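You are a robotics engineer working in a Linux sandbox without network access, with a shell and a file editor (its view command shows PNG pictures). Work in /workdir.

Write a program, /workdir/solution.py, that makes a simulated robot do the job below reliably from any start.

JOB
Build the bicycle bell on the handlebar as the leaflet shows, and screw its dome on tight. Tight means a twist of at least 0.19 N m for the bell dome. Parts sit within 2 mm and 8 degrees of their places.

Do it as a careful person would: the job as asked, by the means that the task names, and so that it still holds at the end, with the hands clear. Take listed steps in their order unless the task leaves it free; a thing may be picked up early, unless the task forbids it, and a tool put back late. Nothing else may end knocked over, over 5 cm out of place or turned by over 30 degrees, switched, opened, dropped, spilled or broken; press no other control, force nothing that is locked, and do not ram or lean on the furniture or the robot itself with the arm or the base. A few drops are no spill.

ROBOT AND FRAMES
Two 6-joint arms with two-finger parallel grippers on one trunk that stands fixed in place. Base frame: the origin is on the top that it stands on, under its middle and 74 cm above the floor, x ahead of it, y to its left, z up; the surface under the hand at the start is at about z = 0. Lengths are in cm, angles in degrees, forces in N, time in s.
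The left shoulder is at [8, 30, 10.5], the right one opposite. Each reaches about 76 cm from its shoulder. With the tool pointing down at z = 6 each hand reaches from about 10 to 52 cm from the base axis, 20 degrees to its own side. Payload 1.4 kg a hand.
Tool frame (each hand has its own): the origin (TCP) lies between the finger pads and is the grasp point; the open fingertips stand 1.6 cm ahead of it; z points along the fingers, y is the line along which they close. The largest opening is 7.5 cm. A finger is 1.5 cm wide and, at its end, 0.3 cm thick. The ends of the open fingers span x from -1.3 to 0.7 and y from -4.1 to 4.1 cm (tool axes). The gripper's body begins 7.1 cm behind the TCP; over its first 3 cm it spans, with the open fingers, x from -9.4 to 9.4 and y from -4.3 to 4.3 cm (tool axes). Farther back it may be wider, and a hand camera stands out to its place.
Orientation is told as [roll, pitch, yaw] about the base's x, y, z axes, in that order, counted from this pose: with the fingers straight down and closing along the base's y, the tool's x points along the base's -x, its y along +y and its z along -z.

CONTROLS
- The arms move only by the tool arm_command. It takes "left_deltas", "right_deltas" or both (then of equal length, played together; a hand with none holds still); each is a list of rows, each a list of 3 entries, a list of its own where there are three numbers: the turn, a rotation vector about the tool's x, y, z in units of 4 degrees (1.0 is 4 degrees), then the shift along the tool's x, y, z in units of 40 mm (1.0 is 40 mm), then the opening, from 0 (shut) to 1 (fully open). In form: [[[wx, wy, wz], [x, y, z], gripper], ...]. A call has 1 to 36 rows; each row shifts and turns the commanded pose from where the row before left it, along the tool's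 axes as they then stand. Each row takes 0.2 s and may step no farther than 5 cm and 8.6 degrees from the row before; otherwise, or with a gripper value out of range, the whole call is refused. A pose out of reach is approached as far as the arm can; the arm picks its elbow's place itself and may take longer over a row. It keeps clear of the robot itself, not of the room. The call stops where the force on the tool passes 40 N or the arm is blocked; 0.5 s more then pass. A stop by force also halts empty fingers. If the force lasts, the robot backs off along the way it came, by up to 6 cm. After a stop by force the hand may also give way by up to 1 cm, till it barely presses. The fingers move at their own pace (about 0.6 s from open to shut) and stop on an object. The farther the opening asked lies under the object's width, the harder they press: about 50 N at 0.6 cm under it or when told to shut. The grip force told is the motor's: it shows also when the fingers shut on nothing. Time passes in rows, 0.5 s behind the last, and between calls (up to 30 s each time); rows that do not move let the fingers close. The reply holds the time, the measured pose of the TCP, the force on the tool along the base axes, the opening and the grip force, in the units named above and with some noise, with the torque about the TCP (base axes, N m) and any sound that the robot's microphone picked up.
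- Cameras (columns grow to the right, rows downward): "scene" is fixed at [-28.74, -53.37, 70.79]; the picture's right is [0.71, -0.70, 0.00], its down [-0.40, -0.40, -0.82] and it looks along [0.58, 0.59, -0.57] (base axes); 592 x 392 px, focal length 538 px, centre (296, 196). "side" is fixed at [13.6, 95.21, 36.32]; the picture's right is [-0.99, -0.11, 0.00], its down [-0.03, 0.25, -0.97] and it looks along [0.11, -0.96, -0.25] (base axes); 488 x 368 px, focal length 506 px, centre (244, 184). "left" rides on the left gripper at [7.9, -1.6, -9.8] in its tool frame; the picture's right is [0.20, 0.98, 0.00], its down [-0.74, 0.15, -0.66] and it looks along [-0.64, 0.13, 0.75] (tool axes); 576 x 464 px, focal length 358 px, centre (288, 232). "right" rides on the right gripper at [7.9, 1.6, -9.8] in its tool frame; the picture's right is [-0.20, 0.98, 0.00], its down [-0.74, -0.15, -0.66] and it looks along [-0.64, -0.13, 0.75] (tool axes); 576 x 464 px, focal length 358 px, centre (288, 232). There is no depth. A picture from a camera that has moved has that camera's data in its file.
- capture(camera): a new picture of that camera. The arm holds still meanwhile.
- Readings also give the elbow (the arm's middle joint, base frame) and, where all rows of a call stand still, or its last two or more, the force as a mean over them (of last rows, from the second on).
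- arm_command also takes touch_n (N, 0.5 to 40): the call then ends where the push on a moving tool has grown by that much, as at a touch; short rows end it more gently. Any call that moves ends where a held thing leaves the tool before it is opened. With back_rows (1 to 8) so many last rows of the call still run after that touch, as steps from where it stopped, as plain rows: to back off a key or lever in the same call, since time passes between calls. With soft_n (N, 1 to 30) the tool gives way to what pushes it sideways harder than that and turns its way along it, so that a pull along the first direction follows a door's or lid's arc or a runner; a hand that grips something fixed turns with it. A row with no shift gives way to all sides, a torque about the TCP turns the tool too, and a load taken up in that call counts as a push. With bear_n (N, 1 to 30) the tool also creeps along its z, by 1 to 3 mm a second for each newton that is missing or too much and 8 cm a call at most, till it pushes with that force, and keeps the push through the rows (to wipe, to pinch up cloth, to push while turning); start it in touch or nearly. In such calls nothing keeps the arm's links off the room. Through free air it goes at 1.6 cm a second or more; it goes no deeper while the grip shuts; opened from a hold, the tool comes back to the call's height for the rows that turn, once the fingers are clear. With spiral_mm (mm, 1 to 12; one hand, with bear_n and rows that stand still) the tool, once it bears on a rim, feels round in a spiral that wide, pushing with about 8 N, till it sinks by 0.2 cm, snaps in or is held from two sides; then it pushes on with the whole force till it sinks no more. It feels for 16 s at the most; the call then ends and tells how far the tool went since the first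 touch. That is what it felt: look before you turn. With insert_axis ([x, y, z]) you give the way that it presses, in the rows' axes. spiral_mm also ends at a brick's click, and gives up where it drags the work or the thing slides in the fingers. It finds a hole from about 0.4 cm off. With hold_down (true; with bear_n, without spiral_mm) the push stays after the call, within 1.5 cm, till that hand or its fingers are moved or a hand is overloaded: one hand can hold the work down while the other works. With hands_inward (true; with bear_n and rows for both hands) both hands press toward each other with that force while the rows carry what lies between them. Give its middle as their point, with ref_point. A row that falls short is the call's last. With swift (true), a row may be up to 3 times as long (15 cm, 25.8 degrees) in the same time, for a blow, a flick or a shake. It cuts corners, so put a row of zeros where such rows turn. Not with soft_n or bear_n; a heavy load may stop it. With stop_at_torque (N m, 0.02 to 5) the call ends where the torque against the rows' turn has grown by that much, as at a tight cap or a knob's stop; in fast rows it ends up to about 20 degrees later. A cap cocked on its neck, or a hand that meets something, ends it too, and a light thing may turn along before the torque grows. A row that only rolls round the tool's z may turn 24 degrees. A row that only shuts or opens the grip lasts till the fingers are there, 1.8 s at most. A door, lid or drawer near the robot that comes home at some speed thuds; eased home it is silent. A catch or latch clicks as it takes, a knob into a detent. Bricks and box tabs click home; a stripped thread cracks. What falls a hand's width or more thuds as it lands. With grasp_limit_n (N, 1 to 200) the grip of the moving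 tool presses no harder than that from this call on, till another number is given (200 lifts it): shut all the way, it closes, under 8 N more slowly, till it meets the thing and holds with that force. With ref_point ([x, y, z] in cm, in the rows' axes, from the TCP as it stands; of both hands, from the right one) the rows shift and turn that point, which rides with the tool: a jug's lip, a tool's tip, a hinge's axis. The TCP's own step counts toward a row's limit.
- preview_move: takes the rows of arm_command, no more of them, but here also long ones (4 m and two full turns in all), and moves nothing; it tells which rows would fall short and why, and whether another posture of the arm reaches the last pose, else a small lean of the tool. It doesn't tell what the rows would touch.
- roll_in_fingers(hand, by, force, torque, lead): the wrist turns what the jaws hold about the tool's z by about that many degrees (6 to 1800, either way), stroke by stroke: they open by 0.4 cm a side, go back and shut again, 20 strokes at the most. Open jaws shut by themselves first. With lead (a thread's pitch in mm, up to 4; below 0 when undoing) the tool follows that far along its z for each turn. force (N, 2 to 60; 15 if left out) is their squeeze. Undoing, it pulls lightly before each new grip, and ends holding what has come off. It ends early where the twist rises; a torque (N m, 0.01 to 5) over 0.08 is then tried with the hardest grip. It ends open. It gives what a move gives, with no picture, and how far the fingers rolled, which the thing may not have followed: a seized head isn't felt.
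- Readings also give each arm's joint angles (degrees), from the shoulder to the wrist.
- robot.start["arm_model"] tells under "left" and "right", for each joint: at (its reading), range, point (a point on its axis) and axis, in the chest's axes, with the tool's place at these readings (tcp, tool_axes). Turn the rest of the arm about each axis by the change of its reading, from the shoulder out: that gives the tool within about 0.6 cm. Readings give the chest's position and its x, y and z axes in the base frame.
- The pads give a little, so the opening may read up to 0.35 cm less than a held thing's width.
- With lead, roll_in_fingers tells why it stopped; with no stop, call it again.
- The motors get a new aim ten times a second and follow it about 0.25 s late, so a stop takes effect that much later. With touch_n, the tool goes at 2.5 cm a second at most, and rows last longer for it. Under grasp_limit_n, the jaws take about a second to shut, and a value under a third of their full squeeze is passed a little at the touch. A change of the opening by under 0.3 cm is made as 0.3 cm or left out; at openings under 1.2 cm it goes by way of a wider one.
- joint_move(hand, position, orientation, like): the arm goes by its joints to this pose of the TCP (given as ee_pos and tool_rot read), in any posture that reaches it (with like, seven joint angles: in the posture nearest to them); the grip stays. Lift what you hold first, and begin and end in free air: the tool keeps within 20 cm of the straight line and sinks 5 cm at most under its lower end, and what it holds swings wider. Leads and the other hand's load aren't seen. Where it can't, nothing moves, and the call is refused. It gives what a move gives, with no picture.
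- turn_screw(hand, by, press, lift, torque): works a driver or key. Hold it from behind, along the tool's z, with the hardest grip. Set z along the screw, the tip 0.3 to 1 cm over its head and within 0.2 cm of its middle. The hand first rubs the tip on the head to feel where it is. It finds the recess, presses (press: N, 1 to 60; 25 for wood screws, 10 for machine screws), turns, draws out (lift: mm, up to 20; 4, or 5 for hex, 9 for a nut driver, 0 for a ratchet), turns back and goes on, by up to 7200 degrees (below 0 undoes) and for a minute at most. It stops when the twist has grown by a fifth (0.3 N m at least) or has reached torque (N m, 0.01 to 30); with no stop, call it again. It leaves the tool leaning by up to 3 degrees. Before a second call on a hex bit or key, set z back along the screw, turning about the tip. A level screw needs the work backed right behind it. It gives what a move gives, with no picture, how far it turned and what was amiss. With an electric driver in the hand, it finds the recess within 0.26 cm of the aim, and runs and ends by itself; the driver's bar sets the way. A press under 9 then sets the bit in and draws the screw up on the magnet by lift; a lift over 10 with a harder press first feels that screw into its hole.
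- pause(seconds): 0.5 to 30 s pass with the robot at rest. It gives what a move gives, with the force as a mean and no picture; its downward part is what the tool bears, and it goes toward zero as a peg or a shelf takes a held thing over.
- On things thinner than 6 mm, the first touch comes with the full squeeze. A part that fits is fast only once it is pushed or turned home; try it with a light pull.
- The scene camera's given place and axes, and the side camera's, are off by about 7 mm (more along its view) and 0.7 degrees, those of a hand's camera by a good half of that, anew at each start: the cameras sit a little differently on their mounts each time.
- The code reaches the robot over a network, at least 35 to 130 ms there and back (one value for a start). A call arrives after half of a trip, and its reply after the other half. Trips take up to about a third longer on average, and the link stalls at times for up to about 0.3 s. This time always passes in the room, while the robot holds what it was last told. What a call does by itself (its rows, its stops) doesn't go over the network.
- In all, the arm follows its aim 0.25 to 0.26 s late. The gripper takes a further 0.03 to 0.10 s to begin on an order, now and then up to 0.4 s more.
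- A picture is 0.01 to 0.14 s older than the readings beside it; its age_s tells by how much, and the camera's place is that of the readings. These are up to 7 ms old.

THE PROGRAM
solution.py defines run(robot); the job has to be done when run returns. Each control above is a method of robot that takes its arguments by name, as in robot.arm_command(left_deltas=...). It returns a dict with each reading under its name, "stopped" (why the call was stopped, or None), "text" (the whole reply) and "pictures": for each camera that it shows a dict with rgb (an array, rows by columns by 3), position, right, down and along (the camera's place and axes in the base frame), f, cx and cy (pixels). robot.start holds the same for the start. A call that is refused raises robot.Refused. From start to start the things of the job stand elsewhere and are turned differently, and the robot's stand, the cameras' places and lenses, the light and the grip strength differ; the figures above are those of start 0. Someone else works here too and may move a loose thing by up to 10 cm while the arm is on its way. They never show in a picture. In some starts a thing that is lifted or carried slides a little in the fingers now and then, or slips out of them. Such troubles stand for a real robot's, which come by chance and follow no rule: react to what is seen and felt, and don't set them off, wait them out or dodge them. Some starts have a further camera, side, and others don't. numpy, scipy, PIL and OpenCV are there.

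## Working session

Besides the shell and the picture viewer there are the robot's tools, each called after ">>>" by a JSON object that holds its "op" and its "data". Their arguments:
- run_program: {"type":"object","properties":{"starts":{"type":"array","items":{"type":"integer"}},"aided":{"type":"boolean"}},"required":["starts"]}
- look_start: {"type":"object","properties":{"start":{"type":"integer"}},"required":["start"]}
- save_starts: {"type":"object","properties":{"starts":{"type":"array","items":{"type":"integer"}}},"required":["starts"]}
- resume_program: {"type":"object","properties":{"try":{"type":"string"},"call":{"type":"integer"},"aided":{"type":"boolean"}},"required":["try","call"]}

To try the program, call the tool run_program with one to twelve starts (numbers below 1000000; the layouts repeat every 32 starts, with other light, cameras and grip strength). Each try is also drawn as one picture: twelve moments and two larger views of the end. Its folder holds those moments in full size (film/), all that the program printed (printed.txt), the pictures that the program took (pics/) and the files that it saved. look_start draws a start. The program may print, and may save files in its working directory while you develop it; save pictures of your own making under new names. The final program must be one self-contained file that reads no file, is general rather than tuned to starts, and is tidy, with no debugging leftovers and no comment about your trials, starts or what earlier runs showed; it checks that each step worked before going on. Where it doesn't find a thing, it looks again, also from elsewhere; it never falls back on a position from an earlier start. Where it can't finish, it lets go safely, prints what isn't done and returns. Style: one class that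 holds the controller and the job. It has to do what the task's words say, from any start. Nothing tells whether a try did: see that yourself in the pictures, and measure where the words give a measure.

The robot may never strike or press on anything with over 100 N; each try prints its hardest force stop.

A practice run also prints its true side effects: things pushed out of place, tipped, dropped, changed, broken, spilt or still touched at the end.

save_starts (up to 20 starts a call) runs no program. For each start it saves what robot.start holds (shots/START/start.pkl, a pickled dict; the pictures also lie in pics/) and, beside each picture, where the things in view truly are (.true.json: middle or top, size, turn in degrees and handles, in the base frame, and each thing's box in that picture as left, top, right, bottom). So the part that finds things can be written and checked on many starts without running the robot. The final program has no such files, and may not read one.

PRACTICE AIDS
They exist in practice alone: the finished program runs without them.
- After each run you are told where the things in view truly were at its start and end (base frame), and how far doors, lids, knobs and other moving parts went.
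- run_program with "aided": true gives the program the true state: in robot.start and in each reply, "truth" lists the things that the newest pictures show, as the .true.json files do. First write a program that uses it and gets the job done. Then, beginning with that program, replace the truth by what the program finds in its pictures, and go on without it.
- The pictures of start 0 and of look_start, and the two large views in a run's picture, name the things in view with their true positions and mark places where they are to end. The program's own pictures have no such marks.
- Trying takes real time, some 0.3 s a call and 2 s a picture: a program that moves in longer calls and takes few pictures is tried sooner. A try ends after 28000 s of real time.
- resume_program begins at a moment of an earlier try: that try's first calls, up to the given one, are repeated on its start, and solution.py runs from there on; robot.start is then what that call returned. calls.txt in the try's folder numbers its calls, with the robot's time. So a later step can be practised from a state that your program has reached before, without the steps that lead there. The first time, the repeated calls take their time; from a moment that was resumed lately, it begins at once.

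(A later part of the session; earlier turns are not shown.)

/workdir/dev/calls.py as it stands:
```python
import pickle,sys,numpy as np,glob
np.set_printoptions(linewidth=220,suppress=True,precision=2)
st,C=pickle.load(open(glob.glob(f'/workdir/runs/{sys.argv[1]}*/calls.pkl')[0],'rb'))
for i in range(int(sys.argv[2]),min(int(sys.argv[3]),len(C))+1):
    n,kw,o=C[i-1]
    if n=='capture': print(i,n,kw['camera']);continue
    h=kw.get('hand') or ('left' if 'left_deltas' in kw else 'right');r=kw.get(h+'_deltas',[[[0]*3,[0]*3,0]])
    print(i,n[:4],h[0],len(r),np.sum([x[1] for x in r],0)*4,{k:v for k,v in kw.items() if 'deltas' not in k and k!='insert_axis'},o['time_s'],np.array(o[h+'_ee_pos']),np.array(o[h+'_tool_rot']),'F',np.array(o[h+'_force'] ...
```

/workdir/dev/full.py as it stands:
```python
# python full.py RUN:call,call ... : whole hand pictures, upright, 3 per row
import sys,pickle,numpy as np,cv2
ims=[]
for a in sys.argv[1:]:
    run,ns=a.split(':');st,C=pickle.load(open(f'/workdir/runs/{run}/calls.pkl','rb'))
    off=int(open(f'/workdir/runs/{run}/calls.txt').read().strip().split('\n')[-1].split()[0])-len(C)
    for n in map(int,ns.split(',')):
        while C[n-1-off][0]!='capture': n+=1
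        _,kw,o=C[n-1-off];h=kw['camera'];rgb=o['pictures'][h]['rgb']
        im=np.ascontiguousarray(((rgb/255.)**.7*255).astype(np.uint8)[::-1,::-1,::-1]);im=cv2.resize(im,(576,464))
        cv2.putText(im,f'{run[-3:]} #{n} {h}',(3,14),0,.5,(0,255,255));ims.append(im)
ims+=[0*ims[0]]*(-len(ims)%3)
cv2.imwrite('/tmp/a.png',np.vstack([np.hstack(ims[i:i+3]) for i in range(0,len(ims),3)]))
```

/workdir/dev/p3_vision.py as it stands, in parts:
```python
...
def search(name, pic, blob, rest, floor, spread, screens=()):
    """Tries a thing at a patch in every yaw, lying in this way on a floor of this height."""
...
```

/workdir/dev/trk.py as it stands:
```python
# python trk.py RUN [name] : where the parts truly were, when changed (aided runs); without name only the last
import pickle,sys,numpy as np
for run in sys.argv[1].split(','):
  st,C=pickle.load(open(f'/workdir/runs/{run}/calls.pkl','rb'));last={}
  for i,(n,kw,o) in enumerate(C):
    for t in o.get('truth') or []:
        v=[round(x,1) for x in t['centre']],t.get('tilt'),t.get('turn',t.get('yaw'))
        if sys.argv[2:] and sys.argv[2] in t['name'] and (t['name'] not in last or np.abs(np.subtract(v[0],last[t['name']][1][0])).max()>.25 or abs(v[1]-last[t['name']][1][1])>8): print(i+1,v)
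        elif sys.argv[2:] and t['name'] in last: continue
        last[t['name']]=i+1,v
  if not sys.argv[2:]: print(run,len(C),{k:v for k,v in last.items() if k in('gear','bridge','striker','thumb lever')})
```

```bash
cd /workdir/dev; cat L.sh; grep -v "rests\|lower free\|anchor" ../runs/047_start501/log.txt | awk '{split($2,a,"#"); if (a[2]>=340 && a[2]<=440) print}' | cut -c1-230
```

```text
awk -v a=$2 -v b=$3 '{n=substr($2,2)+0} n>=a && n<=b' /workdir/runs/$1/log.txt | grep -v "rests\|lower free" | cut -c1-${4:-150}
 421.8 #348 lower bears [ 0.1   0.24  0.05 -0.01 -0.03 -0.8 ] 0.77 5.4
 422.6 #349 touch [-2.5  -0.5  -0.05] -0.8 drift [-0.    0.01  0.39  0.46 -0.31  0.44]
 432.0 #356 lower bears [-0.11  0.06  0.06  0.09 -0.11 -0.84] 0.61 4.2
 432.8 #357 touch [-3.   -3.   -0.05] -0.84 drift [-0.    0.01  0.39  0.46 -0.31  0.44]
 435.6 #358 no touch
 437.0 #360 close dome [0.55 0.54] 0.76 [-1.   -0.65  0.83 -0.15  0.07 -0.  ]
 437.0 #360 true TRUE dz 0.01 free -0.17 tilt 0
 440.3 #364 lower bears [ 0.04  0.18  0.15 -0.07 -0.   -0.69] 0.61 5.1
 441.1 #365 TROUBLE a finger has come down on something by the dome
 448.2 #369 spotted dome 0.6 0.52 [-0.46  4.17 -8.1  26.43 -7.03  0.17]
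 448.2 #369 == check striker
 448.2 #370 inspect striker 0.8 0.07 [-2.45  0.45 -6.18  0.    0.01  0.03]
 453.4 #372 inspect striker 0.74 0.94 [-0.55  0.88 -0.22  0.01  0.01  0.14]
 453.4 #372 == check bridge
 453.4 #373 inspect bridge 0.77 0.46 [ 1.39  1.16  0.67  0.02 -0.02  0.16]
 453.4 #373 == check lever
 453.4 #374 inspect lever 0.58 0.35 [ 1.03 -0.74  1.31  0.   -0.   -0.11]
 453.4 #374 == advance dome
 453.4 #374 plan dome left stop 4 total 4.05 efforts 2.16 0.47 pick [  13.78    2.67 -157.57   26.29   -7.22    1.77] put [ 0.   10.    0.   16.28  8.    1.77] w 5.76
 463.8 #376 hover dome [ 0.33  0.34 -0.18 -1.37  0.05  0.07  0.01  0.11] 0.65 [ 0.28 -3.72 -1.56  0.3  -0.09  0.01]
 463.8 #376 spotted dome 0.45 0.62 [156.97   0.1  -22.52  26.52  -7.33   0.1 ]
 463.8 #376 no plan 38094.38 38089.26
 463.8 #376 drag dome inf 60.0 inf inf inf 
 463.8 #376 TROUBLE the dome lies out of reach
 489.2 #380 spotted dome 0.65 0.62 [-0.16  2.41 -1.35 26.33 -7.16  0.15]
 489.2 #380 == check striker
 502.1 #384 inspect striker 0.73 0.94 [ 0.42  1.08 -0.72  0.01  0.    0.11]
 502.1 #384 == check bridge
 502.1 #385 inspect bridge 0.87 0.4 [ 0.16 -0.19 -1.91 -0.01 -0.02 -0.01]
 502.1 #385 == check lever
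 502.1 #386 inspect lever 0.81 0.43 [ 0.75 -2.81  2.95  0.01  0.01  0.02]
 502.1 #386 == advance dome
 502.1 #386 plan dome left stop 4 total 5.24 efforts 2.8 1.02 pick [-31.03   0.36 175.96  25.96  -7.12   1.7 ] put [-7.85 18.96 44.53 16.35  8.35  1.7 ] w 5.76
 515.4 #387 tight route [9.05 6.86 4.97 3.78 3.72 3.73 3.02 3.02 3.02 0.92 0.92 0.92]
 525.3 #390 hover dome [ 0.27  0.29 -0.48 -0.67 -2.18 -0.03 -0.03 -0.22] 0.89 [-3.48 -3.42 -2.28 -0.19 -0.25 -0.41]
 533.1 #397 lower bears [ 0.29  0.03  0.1   0.07  0.1  -0.72] 0.68 4.4
 533.8 #398 touch [-0.5   0.   -0.05] -0.72 drift [0.   0.   0.   0.   0.   0.41]
 541.5 #404 lower bears [ 0.08  0.07 -0.06 -0.    0.07 -0.8 ] 0.4 5.4
 542.3 #405 touch [-3.   -0.5  -0.05] -0.8 drift [0.   0.   0.   0.   0.   0.41]
 550.0 #410 lower bears [-0.21 -0.02 -0.05  0.06 -0.12 -0.84] 0.23 4.7
 550.7 #411 touch [-3.5   2.   -0.05] -0.84 drift [0.   0.   0.   0.   0.   0.41]
 553.5 #412 no touch
 554.9 #414 close dome [0.41 0.57] 0.82 [-5.4  -1.46  3.97 -0.03  0.05  0.02]
 554.9 #414 true TRUE dz 0.09 free 0.07 tilt 0
 556.2 #415 TROUBLE stopped in row 1 (left hand): the force on the tool passed its limit at 40 N (the readings are from after the stop); the commanded pose is now the measured one
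 567.1 #421 spotted dome 0.59 1.0 [ 2.73  3.34 -5.47 26.59 -6.99  0.08]
 567.1 #421 == check striker
 567.1 #422 inspect striker 0.69 0.76 [-0.52 -2.38 -0.47 -0.   -0.    0.05]
 567.1 #422 == check bridge
 567.1 #423 inspect bridge 0.87 0.56 [-0.81 -0.63  5.   -0.01 -0.01  0.03]
 575.1 #425 inspect bridge 0.87 0.65 [ 1.03 -1.3   0.13  0.   -0.02  0.18]
 575.1 #425 == check lever
 575.1 #426 inspect lever 0.75 0.56 [ 2.82 -5.34  1.74 -0.02 -0.03  0.39]
 575.1 #426 == advance dome
 575.1 #426 plan dome right stop 2 total 6.14 efforts 2.78 1.93 pick [-41.42   7.48 154.61  25.97  -6.8    1.6 ] put [ 15.69  27.18 -58.57  16.35  -7.61   1.6 ] w 5.76
 583.6 #427 tight route [10.9   8.54  5.22  4.96  4.99  5.03  4.8   4.8   4.8   5.48  5.48  9.02]
 583.6 #427 bent 18 0.44 58
 597.8 #430 hover dome [ 0.37  0.38 -0.62  0.14  0.37  0.   -0.01 -0.03] 0.9 [-1.86  1.24 -1.55  0.02 -0.02 -0.06]
```

```bash
cd /workdir/dev; python trk.py 047_start501 dome | tail -20; python trk.py 047_start493 dome | tail; grep -v "rests\|lower free\|anchor" ../runs/047_start493/log.txt | awk '{split($2,a,"#"); if (a[2]>=315 && a[2]<=370) print}' | cut -c1-230
```

```text
1 ([27.1, -7.4, 1.3], 0, 93.0)
450 ([26.0, -7.4, 4.1], 0, 92.0)
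451 ([18.7, -13.9, 8.6], 31, -4.0)
452 ([16.4, -7.3, 4.6], 1, -130.0)
454 ([16.4, -7.2, 1.9], 0, -130.0)
456 ([16.4, -7.2, 1.6], 0, -130.0)
458 ([16.4, -7.2, 1.3], 1, -130.0)
490 ([16.3, -6.8, 4.3], 1, -130.0)
491 ([31.0, -0.9, 13.3], 3, -80.0)
492 ([30.6, -0.6, 11.7], 4, -80.0)
494 ([30.7, -0.9, 11.9], 3, -80.0)
499 ([30.5, -1.1, 10.6], 3, -80.0)
503 ([30.4, -1.1, 10.1], 3, -80.0)
505 ([30.4, -1.1, 9.7], 3, -80.0)
512 ([30.5, -1.0, 9.4], 0, -178.0)
557 ([30.5, -1.0, 9.1], 0, 113.0)
377 ([30.5, 39.5, 1.4], 1, -122.0)
404 ([30.4, 39.4, 4.4], 1, -123.0)
405 ([31.4, 9.5, 13.1], 1, -150.0)
406 ([31.4, 9.5, 11.9], 1, -150.0)
408 ([31.6, 9.5, 10.7], 2, -150.0)
409 ([31.5, 9.6, 10.1], 2, -151.0)
415 ([31.5, 9.6, 10.4], 2, -151.0)
422 ([31.5, 9.7, 9.9], 2, -151.0)
424 ([31.4, 9.5, 9.5], 2, -152.0)
455 ([31.5, 9.5, 9.2], 0, 134.0)
 393.8 #315 release 0.9 [0.11 0.11 0.11 0.11 0.11]
 395.6 #316 == check striker
 395.6 #317 inspect striker 0.69 0.9 [ 1.    1.42 -0.1   0.01  0.03  0.01]
 395.6 #317 == check bridge
 395.6 #318 inspect bridge 0.76 0.61 [-0.09  1.43 -0.54  0.01  0.02 -0.  ]
 395.6 #318 == check lever
 395.6 #319 inspect lever 0.75 0.64 [-0.78 -3.97 -0.69 -0.02  0.01  0.07]
 395.6 #319 == advance dome
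 395.6 #319 plan dome left stop 4 total 3.26 efforts 0.94 1.02 pick [-2.9  26.48 24.39  7.25  7.04  1.98] put [-20.91  12.07 118.57  29.25  39.93   1.7 ] w 5.76
 408.7 #321 hover dome [ 0.42  0.44 -0.35 -1.95 -2.3   0.04  0.   -0.05] 1.0 [ 0.09 -5.14  2.88 -0.37 -0.07 -0.28]
 408.7 #321 plan dome left stop 4 total 6.72 efforts 3.52 1.89 pick [-11.05  28.62  41.24   6.74   7.23   1.66] put [ 23.51  23.51 -87.75  29.5   38.8    1.6 ] w 5.76
 412.9 #323 hover dome [ 0.32  0.4  -2.88 -1.6   2.22  0.06 -0.11 -0.24] 1.0 [-3.36 -3.56  0.42  0.28 -0.19 -0.43]
 412.9 #323 plan dome left stop 4 total 39.21 efforts 36.89 1.02 pick [-7.45 19.06 42.2   6.88  6.9   1.34] put [-20.91  12.07 118.57  29.25  39.93   1.7 ] w 5.76
 412.9 #323 drag dome 4.18 18.44 left 7.22 [2.83 2.83 0.  ] [-11.19  27.01  44.05   5.99   6.05   1.35]
 439.9 #333 lower bears [-0.23 -0.08  0.04  0.04  0.06 -0.21] 0.25 5.1
 440.7 #334 touch [0.   0.   0.27] -0.21 drift [0. 0. 0. 0. 0. 0.]
 444.8 #336 TROUBLE the left hand has run into something
 447.2 #338 tight route [ 5.22  5.22  5.66  6.59  6.62 12.82  7.04  7.04  7.04  7.18  7.21 15.04]
 447.2 #338 bent 6 0.28 52
 459.6 #341 spotted dome 0.55 1.0 [-0.5   2.24 -0.83  6.48  6.64  0.08]
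 459.6 #341 == check striker
 462.9 #344 inspect striker 0.63 0.95 [-0.6  -1.95  0.43 -0.01  0.   -0.03]
 462.9 #344 == check bridge
 462.9 #345 inspect bridge 0.81 0.5 [-1.14  0.19 -0.33  0.    0.02  0.01]
 462.9 #345 == check lever
 462.9 #346 inspect lever 0.79 0.44 [-1.84 -1.28 -0.62  0.    0.   -0.05]
 462.9 #346 == advance dome
 462.9 #346 plan dome left stop 4 total 6.13 efforts 2.93 1.89 pick [-3.71 29.85 13.85  7.2   6.86  1.75] put [ 23.51  23.51 -87.75  29.5   38.8    1.6 ] w 5.76
 478.8 #349 hover dome [ 0.42  0.44  0.1  -0.05 -2.53 -0.    0.   -0.01] 1.0 [-0.19 -0.    0.32 -0.33  0.14 -0.1 ]
 486.3 #356 lower bears [ 0.2   0.01 -0.02  0.02  0.1  -0.32] 0.38 5.2
 487.1 #357 touch [ 0.    0.   -0.04] -0.32 drift [0. 0. 0. 0. 0. 0.]
 488.2 #359 close dome [0.45 0.55] 1.0 [-0.5   0.16 -2.4   0.1  -0.02 -0.08]
 488.2 #359 true TRUE dz 0.03 free -0.11 tilt 0
 495.6 #368 lower bears [ 0.25  0.06 -0.11 -0.04  0.07 -0.09] 0.54 5.2
 497.9 #370 grip 5.64 55.8
 497.9 #370 off [-0.   -0.19  0.   -0.11 -0.    0.07]
```

```bash
cd /workdir/dev; python calls.py 047_start501 336 366 | cut -c1-200; echo; python calls.py 047_start501 388 418 | cut -c1-200; python full.py 047_start501:358,389,413
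```

```text
336 arm_ l 1 [-0.06 -0.02  0.21] {} 409.5 [25.63 -8.55  1.99] [   3.7   18.4 -167.7] F [-0.5  0.8  4.4] T [-0.12  0.05 -0.05] 6.7 0.2 
337 arm_ l 1 [ 0.22  0.04 -0.66] {} 410.3 [25.66 -8.54  2.1 ] [   3.7   18.4 -167.7] F [-0.3 -0.8  0.1] T [0. 0. 0.] 6.72 0.0 
338 arm_ l 6 [-0.13  0.1  -2.69] {} 412.1 [24.96 -8.56  3.6 ] [   2.5   18.3 -168.1] F [ 0.   0.4 -0.4] T [-0.01  0.    0.  ] 6.72 0.0 
339 arm_ l 8 [-2.36 -0.01  0.37] {} 414.2 [22.58 -9.17  3.3 ] [   4.1   18.  -167.6] F [-0.1 -0.2 -0.1] T [-0.01  0.02 -0.01] 6.72 0.0 
340 arm_ l 2 [ 0.07 -0.14  0.85] {} 415.3 [22.77 -9.1   2.33] [   3.3   18.2 -168.4] F [-0.4  2.5  0.1] T [-0.04 -0.01 -0.04] 6.72 0.1 
341 arm_ l 1 [ 0.18 -0.04 -0.13] {} 416.1 [22.99 -8.95  2.37] [   3.1   18.3 -168.1] F [ 0.3  0.5 -0.4] T [0.   0.01 0.02] 6.72 0.1 
342 arm_ l 1 [-0.07  0.06 -0.16] {} 416.9 [22.99 -8.94  2.39] [   3.2   18.3 -167.8] F [-0.5  1.1 -0.5] T [-0.02 -0.01 -0.01] 6.72 0.1 
343 arm_ l 2 [-0.07  0.05  0.4 ] {} 417.9 [22.96 -9.08  2.32] [   3.5   18.3 -167.8] F [-0.6  1.4 -0.3] T [-0.01  0.02 -0.05] 6.72 0.1 
344 arm_ l 1 [-0.01 -0.04  0.22] {} 418.6 [23.12 -8.98  2.15] [   3.6   18.3 -167.6] F [ 0.3 -1.5  0.5] T [ 0.   -0.01  0.01] 6.72 0.0 
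345 arm_ l 1 [-0.1  -0.01  0.2 ] {} 419.5 [23.07 -8.94  2.02] [   3.5   18.3 -167.7] F [-1.4  0.5  1.2] T [-0.12  0.03 -0.04] 6.72 0.1 
346 arm_ l 1 [-0.08  0.02  0.21] {} 420.2 [23.07 -8.96  2.  ] [   3.5   18.3 -167.7] F [-0.5  2.3  1.9] T [-0.07 -0.01 -0.04] 6.7 0.1 
347 arm_ l 1 [-0.08  0.01  0.21] {} 421.0 [23.08 -8.97  2.02] [   3.5   18.3 -167.9] F [-1.2  1.7  2.8] T [-0.1   0.   -0.05] 6.7 0.0 
348 arm_ l 1 [-0.08  0.    0.21] {} 421.8 [23.07 -8.97  1.99] [   3.5   18.4 -167.9] F [-2.3  0.9  5.4] T [-0.12  0.04 -0.05] 6.7 0.0 
349 arm_ l 1 [ 0.21  0.03 -0.63] {} 422.6 [23.11 -8.93  2.06] [   3.3   18.4 -168.1] F [-1.1  0.5  1.5] T [-0.06 -0.03  0.03] 6.72 0.1 
350 arm_ l 9 [ 2.32  0.2  -1.91] {} 424.9 [24.64 -8.71  4.  ] [   2.7   17.8 -168.1] F [ 0.1 -1.4 -0.8] T [0.02 0.   0.03] 6.72 0.0 
351 arm_ l 11 [-3.16  2.22  0.66] {} 427.7 [ 22.19 -11.76   3.05] [   4.1   17.9 -167.6] F [-0.2 -0.5 -0.5] T [ 0.05 -0.02  0.01] 6.72 0.1 
352 arm_ l 2 [ 0.03 -0.25  0.56] {} 428.7 [ 22.4  -11.53   2.49] [   3.5   18.  -167.8] F [0.5 0.2 1. ] T [0.02 0.   0.01] 6.72 0.0 
353 arm_ l 2 [-0.04 -0.05  0.52] {} 429.7 [ 22.41 -11.36   2.07] [   3.2   18.2 -167.9] F [-0.8 -0.3  2.1] T [-0.09  0.03 -0.07] 6.72 0.0 
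354 arm_ l 1 [-0.03  0.06  0.22] {} 430.5 [ 22.42 -11.37   2.05] [   3.2   18.2 -168. ] F [-2.3  0.4  2. ] T [-0.09  0.03 -0.05] 6.7 0.0 
355 arm_ l 1 [-0.03  0.05  0.22] {} 431.3 [ 22.42 -11.37   2.03] [   3.1   18.2 -168. ] F [-2.4  2.7  2.3] T [-0.1   0.07 -0.09] 6.7 0.0 
356 arm_ l 1 [-0.03  0.06  0.22] {} 432.0 [ 22.42 -11.37   2.02] [   3.2   18.2 -168. ] F [-1.9  1.7  4.2] T [-0.13  0.01 -0.07] 6.7 0.1 
357 arm_ l 1 [ 0.16  0.02 -0.48] {} 432.8 [ 22.42 -11.35   2.04] [   3.    18.2 -168. ] F [-1.4  2.9  0.8] T [-0.08  0.   -0.04] 6.7 0.0 
358 arm_ l 11 [ 3.45 -2.04 -1.69] {} 435.6 [24.96 -8.86  3.93] [   2.8   18.5 -168.1] F [0.  0.2 0.1] T [-0.03  0.    0.  ] 6.72 0.0 
359 arm_ l 4 [ 0.09 -0.27  1.48] {} 437.0 [25.62 -8.5   2.72] [   3.7   18.5 -167.6] F [0.6 0.2 0.6] T [0.01 0.01 0.  ] 6.72 0.2 
360 capture left
361 arm_ l 1 [-0.4  -0.14  0.74] {} 438.0 [25.35 -8.54  2.02] [   4.6   18.7 -167.1] F [ 0.1 -0.8  0.9] T [ 0.06 -0.01 -0.02] 6.72 0.1 
362 arm_ l 1 [-0.01 -0.05  0.23] {} 438.7 [25.48 -8.48  2.  ] [   4.6   18.7 -167. ] F [-1.2  0.8  3. ] T [0.12 0.08 0.03] 6.72 0.5 
363 arm_ l 1 [-0.08 -0.04  0.21] {} 439.5 [25.52 -8.44  1.99] [   4.6   18.7 -166.8] F [-0.1 -1.5  1.8] T [0.15 0.05 0.  ] 6.72 0.2 
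364 arm_ l 1 [-0.1  -0.02  0.2 ] {} 440.3 [25.53 -8.44  1.97] [   4.7   18.9 -166.8] F [-0.2 -1.   5.1] T [0.17 0.08 0.05] 6.72 0.4 
365 arm_ l 1 [ 0.17  0.04 -0.48] {} 441.1 [25.53 -8.44  2.03] [   4.7   18.9 -166.8] F [-0.4 -1.3  1.6] T [ 0.03  0.01 -0.03] 6.72 0.0 
366 arm_ l 1 [0 0 0] {} 442.0 [25.51 -8.54  2.07] [   5.3   19.  -166.7] F [ 0.3 -0.5  1.5] T [0.11 0.02 0.03] 7.32 0.0 

388 arm_ l 36 [-45.3    5.2    2.53] {} 524.2 [24.   -7.94  8.05] [   3.8   18.8 -179.4] F [-0.4  0.8  0.5] T [0.01 0.   0.05] 6.72 0.0 
389 arm_ l 2 [-0.11  0.07  3.01] {} 525.3 [24.6  -8.21  5.13] [   3.7   19.1 -179.6] F [-0.1  3.1  0.7] T [-0.04  0.01 -0.01] 6.72 0.1 
390 capture left
391 arm_ l 5 [-0.47  0.07  2.39] {} 528.1 [25.17 -8.44  2.72] [  3.9  19.5 178.1] F [-1.6  0.4  1.2] T [ 0.   -0.01  0.02] 6.72 0.0 
392 arm_ l 1 [-0.22  0.04 -0.08] {} 529.0 [25.01 -8.5   2.6 ] [  3.6  18.9 178.1] F [-0.2 -0.5  0.2] T [0.03 0.05 0.04] 6.72 0.1 
393 arm_ l 2 [-0.03 -0.04  0.4 ] {} 530.0 [25.05 -8.55  2.34] [  4.   19.1 178. ] F [ 0.1 -0.3  0.6] T [0.   0.04 0.  ] 6.72 0.1 
394 arm_ l 1 [-0.04 -0.05  0.22] {} 530.7 [25.06 -8.6   2.24] [  4.   19.1 178. ] F [-0.3  0.2  2.4] T [-0.06  0.06 -0.04] 6.72 0.0 
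395 arm_ l 1 [-0.05 -0.07  0.21] {} 531.5 [25.06 -8.59  2.22] [  4.2  19.2 178.1] F [-0.8 -0.3  2.5] T [-0.05  0.05 -0.05] 6.7 0.1 
396 arm_ l 1 [-0.05 -0.07  0.22] {} 532.3 [25.04 -8.57  2.15] [  4.2  19.1 178.3] F [-0.2  0.   2.3] T [-0.02  0.02 -0.05] 6.72 0.0 
397 arm_ l 1 [-0.04 -0.06  0.22] {} 533.1 [25.05 -8.58  2.14] [  4.1  19.2 178.1] F [-1.4  2.2  4.4] T [-0.07  0.07 -0.05] 6.7 0.0 
398 arm_ l 1 [ 0.19  0.04 -0.54] {} 533.8 [25.09 -8.56  2.21] [  4.2  19.2 178.2] F [-1.2 -2.4  1.7] T [-0.02  0.01  0.03] 6.72 0.5 
399 arm_ l 6 [ 0.45  0.03 -2.58] {} 535.6 [24.58 -8.09  3.97] [  2.6  18.9 178. ] F [-0.4  0.1  0. ] T [ 0.01  0.   -0.04] 6.72 0.0 
400 arm_ l 9 [-2.49  0.88  0.56] {} 538.0 [22.47 -9.18  3.27] [  4.1  19.  178.2] F [-1.2  0.4 -0.2] T [0.04 0.03 0.03] 6.72 0.1 
401 arm_ l 2 [-0.3  -0.26  0.51] {} 539.0 [22.46 -8.91  2.65] [  3.8  18.9 178.2] F [-0.5  0.7  0.6] T [ 0.   -0.01  0.  ] 6.72 0.0 
402 arm_ l 2 [-0.08  0.02  0.49] {} 539.9 [22.51 -9.05  2.21] [  3.7  18.9 178.1] F [-0.9  1.5  2. ] T [-0.05  0.03 -0.01] 6.72 0.1 
403 arm_ l 1 [-0.06 -0.06  0.21] {} 540.7 [22.54 -9.04  2.19] [  3.7  18.9 178.2] F [-0.9  1.2  2.8] T [-0.09  0.09 -0.09] 6.7 0.1 
404 arm_ l 1 [-0.07 -0.05  0.2 ] {} 541.5 [22.54 -9.04  2.17] [  3.8  19.  178.2] F [-2.   0.5  5.4] T [-0.18  0.1  -0.07] 6.7 0.0 
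405 arm_ l 1 [ 0.1   0.02 -0.28] {} 542.3 [22.55 -9.03  2.18] [  3.9  19.1 178.2] F [-1.3  0.1  4.3] T [-0.1   0.08 -0.05] 6.7 0.0 
406 arm_ l 9 [ 2.84 -0.58 -1.82] {} 544.6 [24.69 -7.98  4.  ] [  2.4  18.9 177.8] F [ 0.1  0.  -0.2] T [-0.01  0.   -0.02] 6.72 0.0 
407 arm_ l 10 [-3.15 -1.47  0.23] {} 547.2 [21.85 -6.84  3.15] [  4.9  19.1 178.2] F [-1.4 -0.4  0.4] T [0.05 0.03 0.  ] 6.72 0.0 
408 arm_ l 2 [-0.16 -0.42  0.43] {} 548.2 [21.85 -6.51  2.72] [  4.  19. 178.] F [-0.6  0.  -0.2] T [-0.02  0.   -0.01] 6.72 0.1 
409 arm_ l 2 [-0.01 -0.09  0.59] {} 549.2 [21.98 -6.34  2.17] [  3.4  18.8 178.1] F [-1.3  0.8  2.8] T [-0.07  0.05 -0.05] 6.7 0.1 
410 arm_ l 1 [-0.04  0.05  0.22] {} 550.0 [21.98 -6.35  2.18] [  3.5  18.9 178.1] F [-1.8  0.8  4.7] T [-0.07  0.09 -0.05] 6.7 0.0 
411 arm_ l 1 [ 0.04  0.01 -0.12] {} 550.7 [21.98 -6.34  2.18] [  3.5  18.9 178.1] F [-1.   1.   2.9] T [-0.06  0.01 -0.03] 6.72 0.1 
412 arm_ l 11 [ 3.46  2.07 -1.44] {} 553.5 [24.92 -8.32  4.41] [  3.8  19.3 178.4] F [-1.   2.2  0.1] T [ 0.   -0.02  0.04] 6.72 0.1 
413 arm_ l 4 [-0.04  0.02  1.76] {} 554.9 [25.38 -8.52  2.95] [  3.9  19.2 178. ] F [-0.5 -0.5 -0.1] T [-0.01  0.03 -0.03] 6.72 0.0 
414 capture left
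415 arm_ l 1 [-0.14 -0.27  0.83] {} 556.2 [25.36 -8.55  2.34] [   6.2   19.9 -179.1] F [ 0.  -2.8 -1.3] T [ 0.02 -0.01  0.06] 6.72 0.0 stopped in row 1 (left hand): the force on the tool passed its li
416 arm_ l 1 [0 0 0] {} 557.2 [25.32 -8.6   2.32] [   6.2   19.9 -179.2] F [0.  0.  0.1] T [ 0.01 -0.01 -0.02] 7.32 0.0 
417 arm_ l 6 [ 0.19  0.2  -3.44] {} 559.0 [24.33 -8.37  5.11] [   5.8   19.6 -179.4] F [-0.6  0.1 -0.5] T [-0.03 -0.01 -0.03] 7.32 0.1 
418 arm_ l 21 [-7.22 -3.02 -6.14] {} 564.1 [ 16.86 -12.79  11.87] [ -1.7 -23.2 -74.6] F [-0.1  0.6 -0.6] T [ 0.   -0.04 -0.02] 7.32 0.0 
```

View /tmp/a.png

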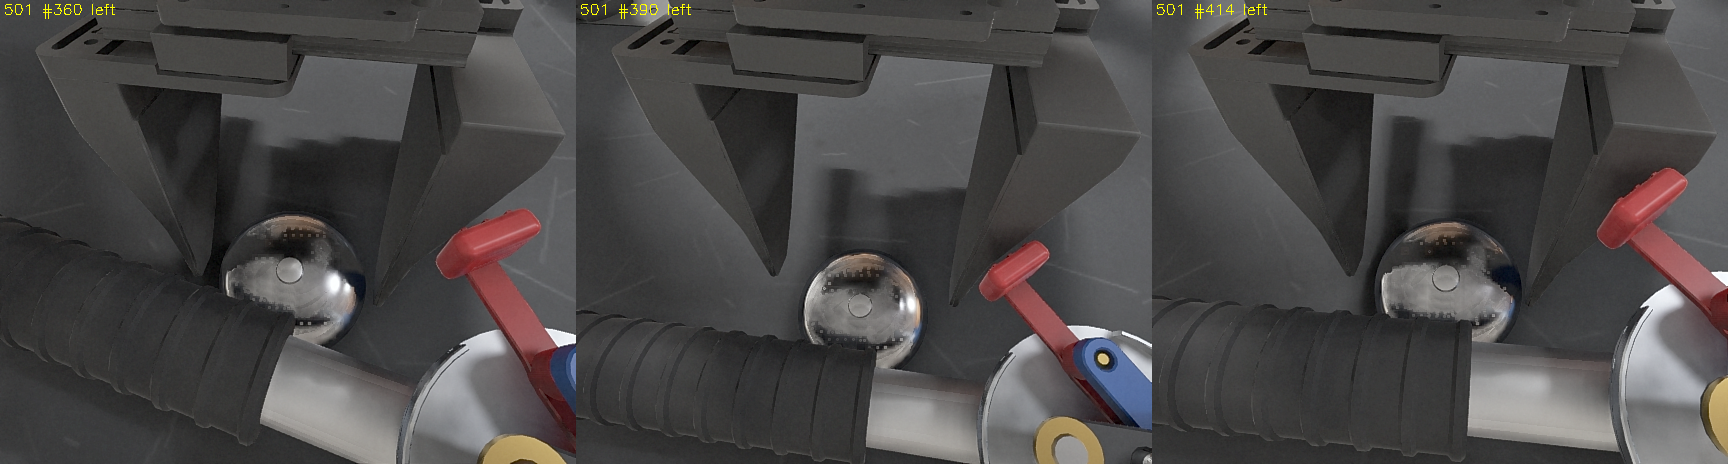

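```bash
cd /workdir/dev; python calls.py 047_start493 322 338 | cut -c1-200; python full.py 047_start493:320,322,326; grep -n "RISE\b" p4_arm.py | head -3; grep -h " touch \[" ../runs/04[1367]_start*/log.txt | awk '{for(i=1;i<=NF;i++) if ($i=="drift") {print $(i-1), $NF}}' | tr -d ']' > /tmp/t.txt; python -c "
import numpy as np
a=np.loadtxt('/tmp/t.txt');print(len(a),'err sd',a[:,0].std(),'mean',a[:,0].mean(),'raw err sd',(a[:,0]+a[:,1]).std(),(a[:,0]+a[:,1]).mean(),'drift sd',a[:,1].std())
k=abs(a[:,1])>.2;print(k.sum(),a[k,0].std(),(a[k,0]+a[k,1]).std());print(np.percentile(a[:,0],[0,1,5,95,99,100]),np.percentile(a.sum(1),[0,1,5,95,99,100]))"
```

```text
322 arm_ l 7 [-0.13  1.14  0.72] {} 412.9 [8.14 7.63 4.87] [-2.3 30.5 40.6] F [ 0.4 -0.2 -0.1] T [ 0.    0.02 -0.04] 6.72 0.1 
323 capture left
324 arm_ l 5 [-2.09 -0.18 -1.5 ] {} 432.2 [10.05  9.19  4.98] [-2.9 29.8 43.3] F [ 0.5 -0.8 -0.5] T [-0.04  0.    0.02] 7.22 0.0 
325 capture left
326 arm_ l 5 [-0.15  0.01  2.29] {} 434.4 [9.53 8.37 3.2 ] [-3.3 29.6 43. ] F [-0.1 -0.2  0.2] T [ 0.02  0.03 -0.02] 7.22 0.0 
327 arm_ l 1 [-0.1   0.16  0.27] {} 435.2 [9.3  8.53 2.83] [-2.4 29.3 43.3] F [-0.9  1.2  0. ] T [-0.01  0.02 -0.02] 7.22 0.0 
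328 arm_ l 1 [ 0.03 -0.14 -0.06] {} 436.0 [9.47 8.45 2.82] [-2.8 29.4 43.3] F [-1.   0.2 -0.1] T [-0.02 -0.04  0.05] 7.22 0.1 
329 arm_ l 1 [0.24 0.05 0.22] {} 436.8 [9.31 8.21 2.78] [-3.1 29.4 43. ] F [0.1 0.3 0.3] T [ 0.01  0.01 -0.01] 7.22 0.1 
330 arm_ l 1 [-0.09  0.06  0.2 ] {} 437.6 [9.26 8.29 2.64] [-3.1 29.4 43.1] F [ 0.2  0.2 -0.2] T [ 0.    0.02 -0.02] 7.22 0.1 
331 arm_ l 1 [-0.09  0.01  0.21] {} 438.4 [9.21 8.26 2.34] [-2.4 29.4 43.4] F [0.  0.4 0.4] T [ 0.01 -0.02 -0.01] 7.22 0.0 
332 arm_ l 1 [-0.11  0.    0.19] {} 439.1 [9.17 8.19 2.16] [-2.5 29.4 43.3] F [ 0.9 -0.8 -0.2] T [ 0.01 -0.03 -0.05] 7.22 0.1 
333 arm_ l 1 [-0.14  0.01  0.17] {} 439.9 [9.18 8.2  2.15] [-2.5 29.4 43.3] F [0.8 3.3 5.1] T [ 0.09 -0.05 -0.01] 7.22 0.0 
334 arm_ l 1 [ 0.08 -0.01 -0.13] {} 440.7 [9.17 8.2  2.16] [-2.5 29.4 43.3] F [3.  0.4 2.4] T [ 0.03 -0.03 -0.02] 7.22 0.1 
335 arm_ l 6 [0.41 0.01 0.18] {'touch_n': 9} 442.8 [9.18 8.12 2.25] [-3.2 29.7 43. ] F [-1.3  0.1  0.1] T [0.02 0.   0.01] 7.22 0.1 stopped in row 6 (left hand): the force on the tool changed by as mu
336 arm_ l 7 [ 0.23 -0.05 -3.4 ] {} 444.8 [9.94 9.27 4.96] [-2.4 29.5 43.6] F [-0.8 -0.5 -1.3] T [-0.02  0.    0.05] 7.22 0.1 
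337 arm_ l 1 [0 0 0] {} 445.6 [9.98 9.29 4.95] [-2.4 29.5 43.6] F [-0.8 -0.2 -0.4] T [-0.01  0.   -0.02] 7.5 0.0 
338 arm_ l 5 [ 0.36 -0.12 -3.39] {} 447.2 [10.89 10.28  8.07] [-2.3 29.5 43.7] F [-1.2 -0.5 -0.3] T [-0.03 -0.01  0.01] 7.5 0.0 
10:RISE = .8  # how far a hand goes straight up from a grasp before it draws back along its fingers
100:    return shifted(backed(tool, max(distance - RISE, 0)), Z * min(distance, RISE))Traceback (most recent call last):
  File "<string>", line 3, in <module>
    a=np.loadtxt('/tmp/t.txt');print(len(a),'err sd',a[:,0].std(),'mean',a[:,0].mean(),'raw err sd',(a[:,0]+a[:,1]).std(),(a[:,0]+a[:,1]).mean(),'drift sd',a[:,1].std())
    arr = _read(fname, dtype=dtype, comment=comment, delimiter=delimiter,
                converters=converters, skiplines=skiprows, usecols=usecols,
                unpack=unpack, ndmin=ndmin, encoding=encoding,
                max_rows=max_rows, quote=quotechar)
    arr = _load_from_filelike(
        data, delimiter=delimiter, comment=comment, quote=quote,
    ...<3 lines>...
        encoding=encoding, filelike=filelike,
        byte_converters=byte_converters)
ValueError: the number of columns changed from 2 to 1 at row 19; use `usecols` to select a subset and avoid this error
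```

View /tmp/a.png

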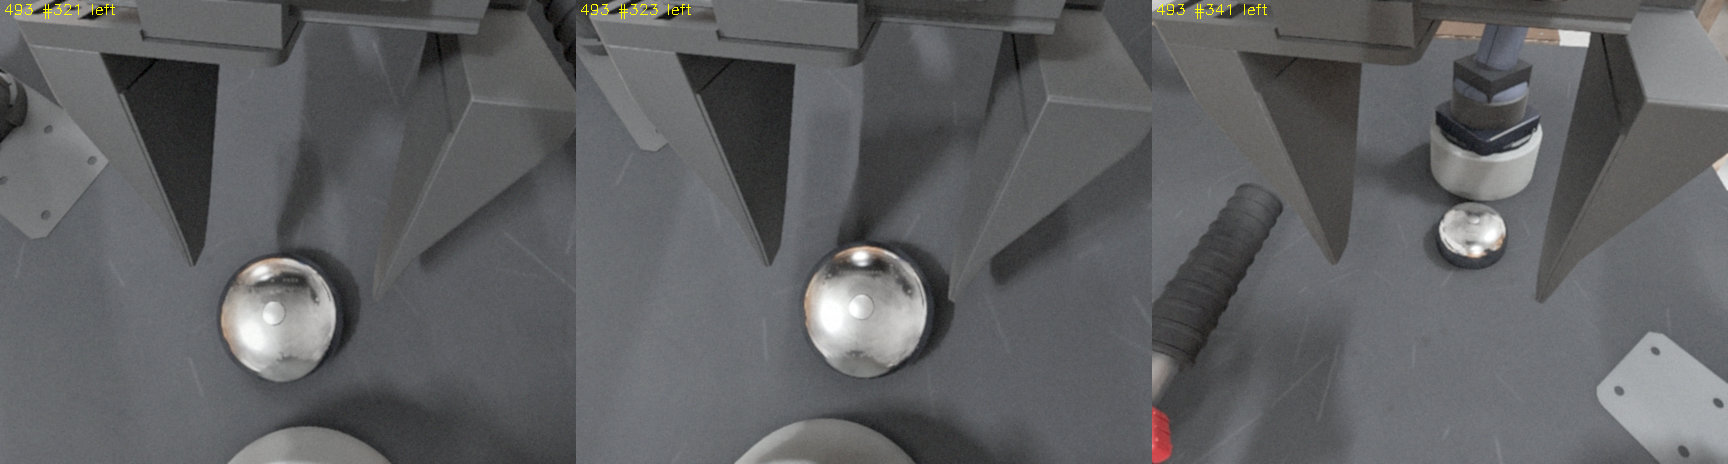

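```bash
cd /workdir/dev; cat > g31.py <<'EOF'
import glob,re,numpy as np
A=[]
for f in sorted(glob.glob('../runs/04[1367]_start*/log.txt')):
    for l in open(f):
        m=re.search(r'#(\d+) touch \[(.*?)\] (\S+) drift \[(.*?)\]',l)
        if m: A.append((f[8:20],int(m[1]),float(m[3]),float(m[4].split()[-1])))
a=np.array([x[2:] for x in A])
print(len(a),'err',a[:,0].mean().round(2),a[:,0].std().round(2),'raw',a.sum(1).mean().round(2),a.sum(1).std().round(2),'drift sd',a[:,1].std().round(2))
for lo,hi in((0,.1),(.1,.2),(.2,.3),(.3,1)):
    k=(abs(a[:,1])>=lo)&(abs(a[:,1])<hi);print(lo,hi,k.sum(),'rms err',np.sqrt((a[k,0]**2).mean()).round(2),'rms raw',np.sqrt((a[k].sum(1)**2).mean()).round(2))
print(np.percentile(a[:,0],[0,1,5,50,95,99,100]),np.percentile(a.sum(1),[0,1,5,50,95,99,100]))
print([x for x in A if abs(x[2])>.5])
print(np.polyfit(a[:,1],a.sum(1),1))
EOF
python g31.py; grep -c "no touch" ../runs/04[1367]_start*/log.txt | grep -v ":0"
```

```text
344 err -0.06 0.18 raw -0.14 0.21 drift sd 0.21
0 0.1 132 rms err 0.15 rms raw 0.16
0.1 0.2 116 rms err 0.17 rms raw 0.23
0.2 0.3 49 rms err 0.13 rms raw 0.27
0.3 1 47 rms err 0.34 rms raw 0.43
[-1.01   -0.8    -0.34   -0.02    0.1485  0.19    0.26  ] [-1.14   -0.7228 -0.517  -0.12    0.17    0.28    0.33  ]
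[('041_start314', 258, -0.65, -0.09), ('043_start375', 126, -0.61, -0.13), ('043_start375', 132, -1.01, -0.13), ('046_start423', 347, -0.73, 0.99), ('046_start423', 354, -0.66, 0.99), ('047_start501', 337, -0.76, 0.44), ('047_start501', 349, -0.8, 0.44), ('047_start501', 357, -0.84, 0.44), ('047_start501', 398, -0.72, 0.41), ('047_start501', 405, -0.8, 0.41), ('047_start501', 411, -0.84, 0.41)]
[ 0.63291369 -0.08852426]
../runs/041_start312/log.txt:1
../runs/046_start408/log.txt:1
../runs/047_start501/log.txt:2
../runs/047_start553/log.txt:1
```

```bash
cd /workdir/dev; sh L.sh 047_start489 445 466 170; echo; sh L.sh 047_start489 325 352 170; echo; sh L.sh 047_start553 222 246 170
```

```text
 719.2 #447 hover dome [ 0.    0.    2.66 -0.47 -1.95  0.04 -0.01 -0.09] 1.0 [-0.02 -0.02  1.45 -0.27  0.66 -0.  ]
 719.2 #447 spotted dome 0.41 0.58 [ 2.95  2.96 -0.85 17.71 -8.84  0.44]
 719.2 #447 plan dome right stop 1 total 0.53 efforts 0.1 0.42 pick [ 0.    0.   29.15 17.84 -9.2   1.99] put [ -0.     0.   151.77  31.28 -10.26  10.1 ] w 5.76
 724.4 #449 hover dome [ 0.57  0.58 -0.23  0.18 -1.66 -0.01 -0.    0.  ] 1.0 [-0.28  1.03 -1.56 -0.08  0.09  0.16]
 733.3 #458 lower bears [-0.07 -0.06 -0.    0.02  0.03  0.1 ] 0.41 4.6
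 734.0 #459 touch [ 0.    0.   -0.41] 0.1 drift [ 0.    0.    0.    0.    0.   -0.15]
 735.4 #461 close dome [0.58 0.68] 1.0 [-0.63  3.82 -2.13 -0.08 -0.07  0.02]
 735.4 #461 true TRUE dz 0.05 free 0.03 tilt 0
 737.2 #463 lower bears [-0.29  0.97 -0.39 -0.05 -0.23 -0.89] 0.2 4.7
 738.1 #464 TROUBLE a finger has come down on something by the dome

 494.4 #325 anchor bell 0.48 0.79 [ 0.01 -0.02 -0.   -0.    0.   -0.01]
 494.4 #325 inspect lever 0.76 0.53 [ 1.18 -3.38  3.76  0.01  0.02  0.02]
 494.4 #325 == advance striker
 494.4 #325 no plan 67.02 64.24
 506.2 #327 anchor board 0.8 0.69 [ 0.02  0.05  0.06 -0.05 -0.08  0.34]
 506.2 #327 spotted striker 0.56 1.0 [ 126.78 -123.34   -0.11   13.53   26.07    1.49]
 506.2 #327 plan striker left stop 0 total 7.53 efforts 2.4 2.4 pick [-0.55 40.    1.51 14.42 26.16  2.29] put [-0.55 40.    1.51 14.42 26.16  2.29] w 0.78
 522.7 #330 anchor board 0.88 0.45 [ 0.02 -0.   -0.29 -0.25  0.12 -0.02]
 522.7 #330 hover striker [ 0.01  0.01  8.69  6.06  0.01  0.19 -0.13  0.74] 1.0 [ 0.09  0.12  3.01  0.35  0.32 -0.01]
 522.7 #330 spotted striker 0.74 1.0 [ -5.23  -6.74 -86.45  14.09  24.56   0.46]
 522.7 #330 plan striker left stop 26 total 9.79 efforts 6.44 1.39 pick [-8.54 38.96  0.58 14.9  24.91  2.29] put [ 31.3   31.3  -85.99  28.    38.59   2.25] w 4.29
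 522.7 #330 drag striker 6.81 3.22 left 5.41 [6.06 3.5  0.  ] [-9.94 37.12 28.88 15.73 25.72  1.64]
 538.7 #332 anchor board 0.94 0.49 [ 0.01 -0.    0.03 -0.23  0.15 -0.08]
 538.7 #332 hover striker [ 0.73  0.75 -3.13  2.26  0.08 -0.02 -0.06  0.19] 1.0 [ 0.6   0.27 -0.14  0.06  0.03  0.36]
 552.2 #340 lower bears [-0.15 -0.12  0.12  0.04 -0.04 -0.38] 0.16 3.9
 552.9 #341 touch [ 1.5   1.5  -0.43] -0.38 drift [-0.01  0.   -0.03  0.22 -0.14 -0.27]
 556.9 #344 close striker [0.66 0.76] 1.0 [-6.08  1.2   0.09 -0.   -0.13 -0.01]
 556.9 #344 true TRUE dz -0.14 free -0.13 tilt 8
 560.3 #348 lower bears [ 0.09  0.43 -0.03 -0.05  0.04 -0.3 ] 0.41 5.8
 561.8 #350 grip 3.43 0.0
 561.8 #350 TROUBLE the fingers missed the striker

 335.5 #224 lower bears [ 0.04  0.35 -0.09 -0.03 -0.03  0.02] 0.54 4.0
 336.3 #226 anchor bell 0.3 0.73 [-0.4  -0.12 -0.42 -0.06  0.09 -0.08]
 336.3 #226 hold bridge [0.64 0.63] [ 0.01 -0.2  -0.25 -0.   -0.   -0.  ] TRUE dz -0.14 free 0.08 tilt 9
 336.3 #226 home? [-0.45  0.08 -0.78 -0.09  0.11 -0.1 ]
 337.8 #227 release 0.9 [0.19 0.19 0.19 0.19 0.19]
 339.7 #228 == check bridge
 339.7 #229 anchor bell 0.37 0.76 [ 0.28  0.28  0.21  0.07 -0.23  0.08]
 339.7 #229 inspect bridge 0.64 0.78 [-0.69  0.63 -1.38 -0.01 -0.    0.07]
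 339.7 #229 == check lever
 339.7 #230 anchor bell 0.36 0.79 [-0.05 -0.01 -0.04 -0.02  0.02 -0.  ]
 339.7 #230 inspect lever 0.72 0.54 [ 1.42 -3.04  1.21 -0.01 -0.01  0.02]
 339.7 #230 == advance striker
 339.7 #230 plan striker left stop 29 total 20.42 efforts 17.54 0.82 pick [ 17.64  22.42 -89.31  13.91  22.62   2.5 ] put [ 23.51  23.51 -87.75  29.5   37.28   2.3 ] w 1.
 351.3 #232 anchor board 0.8 0.69 [-0.    0.05  0.15 -0.05 -0.06  0.28]
 351.3 #232 spotted striker 0.48 1.0 [-125.23 -128.04    4.78   13.59   26.03    1.43]
 351.3 #232 plan striker left stop 0 total 7.39 efforts 2.27 2.27 pick [-0.44 40.    1.22 14.51 26.03  2.28] put [-0.44 40.    1.22 14.51 26.03  2.28] w 0.78
 369.0 #235 anchor board 0.86 0.42 [ 0.01 -0.   -0.08 -0.33  0.15 -0.05]
 369.0 #235 hover striker [ 0.12  0.13  0.02  1.21  0.05 -0.01 -0.01 -0.21] 1.0 [ 0.04  0.1   2.03  0.38 -0.72 -0.  ]
 369.0 #235 spotted striker 0.73 1.0 [ -7.2   -5.74 -86.77  14.13  24.52   0.51]
 369.0 #235 plan striker left stop 26 total 10.6 efforts 7.25 1.38 pick [-9.04 40.85  0.04 14.99 24.88  2.26] put [ 31.3   31.3  -85.99  29.5   38.59   2.25] w 4.29
 369.0 #235 drag striker 6.36 3.63 left 5.41 [6.06 3.5  0.  ] [-9.94 37.12 28.88 15.79 25.69  1.64]
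 385.6 #237 anchor board 0.94 0.49 [ 0.01 -0.    0.19 -0.29  0.17 -0.06]
 385.6 #237 hover striker [ 0.71  0.74 -3.14  1.19  0.36  0.02 -0.05  0.2 ] 1.0 [ 0.45  0.5  -0.19  0.05  0.03  0.34]
 385.6 #237 no touch
 393.0 #239 close striker [0.71 0.72] 1.0 [ 0.14  0.08 -0.04 -0.04 -0.07  0.01]
 393.0 #239 true TRUE dz -0.08 free 0.23 tilt 8
 396.4 #243 lower bears [-0.16  0.33 -0.08 -0.09  0.04 -0.36] 0.44 4.4
 397.2 #244 TROUBLE a finger has come down on something by the striker
```

```bash
cd /workdir/dev; python trk.py 047_start489 dome | head; python calls.py 047_start489 457 466 | cut -c1-170; sh L.sh 047_start489 465 500 170 | head -20; python full.py 047_start489:448,460,464
```

```text
1 ([19.1, -0.8, 1.3], 0, 41.0)
219 ([17.8, -6.5, 1.3], 0, 44.0)
220 ([17.0, -9.5, 1.3], 0, 44.0)
531 ([17.0, -9.3, 4.4], 0, 44.0)
532 ([30.4, -11.1, 13.2], 2, 105.0)
533 ([30.4, -11.0, 12.1], 2, 105.0)
535 ([30.4, -11.0, 10.4], 3, 105.0)
537 ([30.5, -11.1, 10.0], 3, 105.0)
543 ([30.4, -10.9, 10.3], 3, 105.0)
552 ([30.4, -11.0, 10.0], 2, 105.0)
457 arm_ r 1 [-0.02 -0.    0.22] {} 732.5 [ 17.61 -10.74   1.81] [-1.6  3.2 23.6] F [-0.3 -0.2  0.7] T [ 0.03  0.04 -0.03] 6.78 0.1 
458 arm_ r 1 [-0.02  0.03  0.22] {} 733.3 [ 17.58 -10.72   1.78] [-1.6  3.2 23.7] F [ 0.1 -0.1  4.6] T [-0.15 -0.05  0.04] 6.78 0.1 
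459 arm_ r 1 [ 0.02 -0.01 -0.31] {} 734.0 [ 17.57 -10.74   1.8 ] [-1.6  3.2 23.7] F [-1.1  0.1  0. ] T [-0.01 -0.09 -0.05] 6.78 0.2 
460 arm_ r 4 [ 0.04 -0.01 -1.69] {} 735.4 [ 17.51 -10.72   3.09] [-1.6  3.2 23.7] F [ 0.7  0.9 -0.3] T [0.02 0.   0.01] 6.78 0.1 
461 capture right
462 arm_ r 1 [-0.13 -0.01  0.22] {} 736.4 [ 17.67 -10.54   3.16] [-0.9  6.1 21.9] F [-1.6 -0.2  2.3] T [-0.01 -0.2  -0.01] 6.78 0.0 
463 arm_ r 1 [ 0.03 -0.06  0.22] {} 737.2 [ 17.69 -10.47   3.14] [-0.8  5.9 21.9] F [-2.3 -0.2  4.7] T [-0.03 -0.53  0.02] 6.78 0.1 
464 arm_ r 1 [ 0.01 -0.   -0.1 ] {} 738.1 [ 17.68 -10.49   3.18] [-0.9  6.1 21.9] F [-1.1 -0.3  1.2] T [-0.03 -0.2   0.  ] 6.78 0.0 
465 arm_ r 1 [0 0 0] {} 739.3 [ 17.72 -10.51   3.18] [-0.9  6.1 21.8] F [0.6 0.5 0.9] T [-0.02 -0.04 -0.02] 7.37 0.0 
466 arm_ r 5 [ 0.22 -0.08 -3.49] {} 740.9 [ 17.85 -10.66   6.24] [-1.3  6.8 21.4] F [-0.9  0.4 -0.7] T [ 0.03 -0.04  0.  ] 7.37 0.2 
 744.4 #468 spotted dome 0.62 0.98 [-1.19  1.1   0.48 17.84 -9.32  0.2 ]
 744.4 #468 == check striker
 744.4 #469 anchor bell 0.5 0.24 [ 0.11 -0.13  0.11  0.21 -0.02  0.08]
 744.4 #469 inspect striker 0.7 0.39 [ 0.88 -1.69 -5.86 -0.   -0.   -0.02]
 744.4 #469 grasp seated striker right 0.31 4.29
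 751.4 #472 anchor bell 0.61 0.65 [-0.35 -0.28 -0.41  0.06  0.07  0.02]
 754.8 #476 anchor bell 0.56 0.6 [ 0.02  0.26  0.18 -0.07  0.06  0.  ]
 760.8 #483 grip 4.1 58.8
 760.8 #483 off [ 0.   -0.1   0.   -0.15 -0.   -0.05]
 762.7 #485 release 0.9 [0.23 0.23 0.23 0.23 0.23]
 764.5 #487 anchor bell 0.64 0.67 [ 0.01 -0.4  -0.01 -0.03  0.02  0.01]
 764.5 #487 inspect striker 0.76 0.93 [ 1.93 -3.38  5.6  -0.01 -0.01  0.16]
 764.5 #487 grasp seated striker left 0.39 4.29
 781.3 #494 anchor bell 0.5 0.89 [-1.08  0.35  0.06 -0.25 -0.06  0.44]
 785.3 #499 anchor bell 0.51 0.81 [ 0.19  0.11  0.2   0.18  0.15 -0.05]
```

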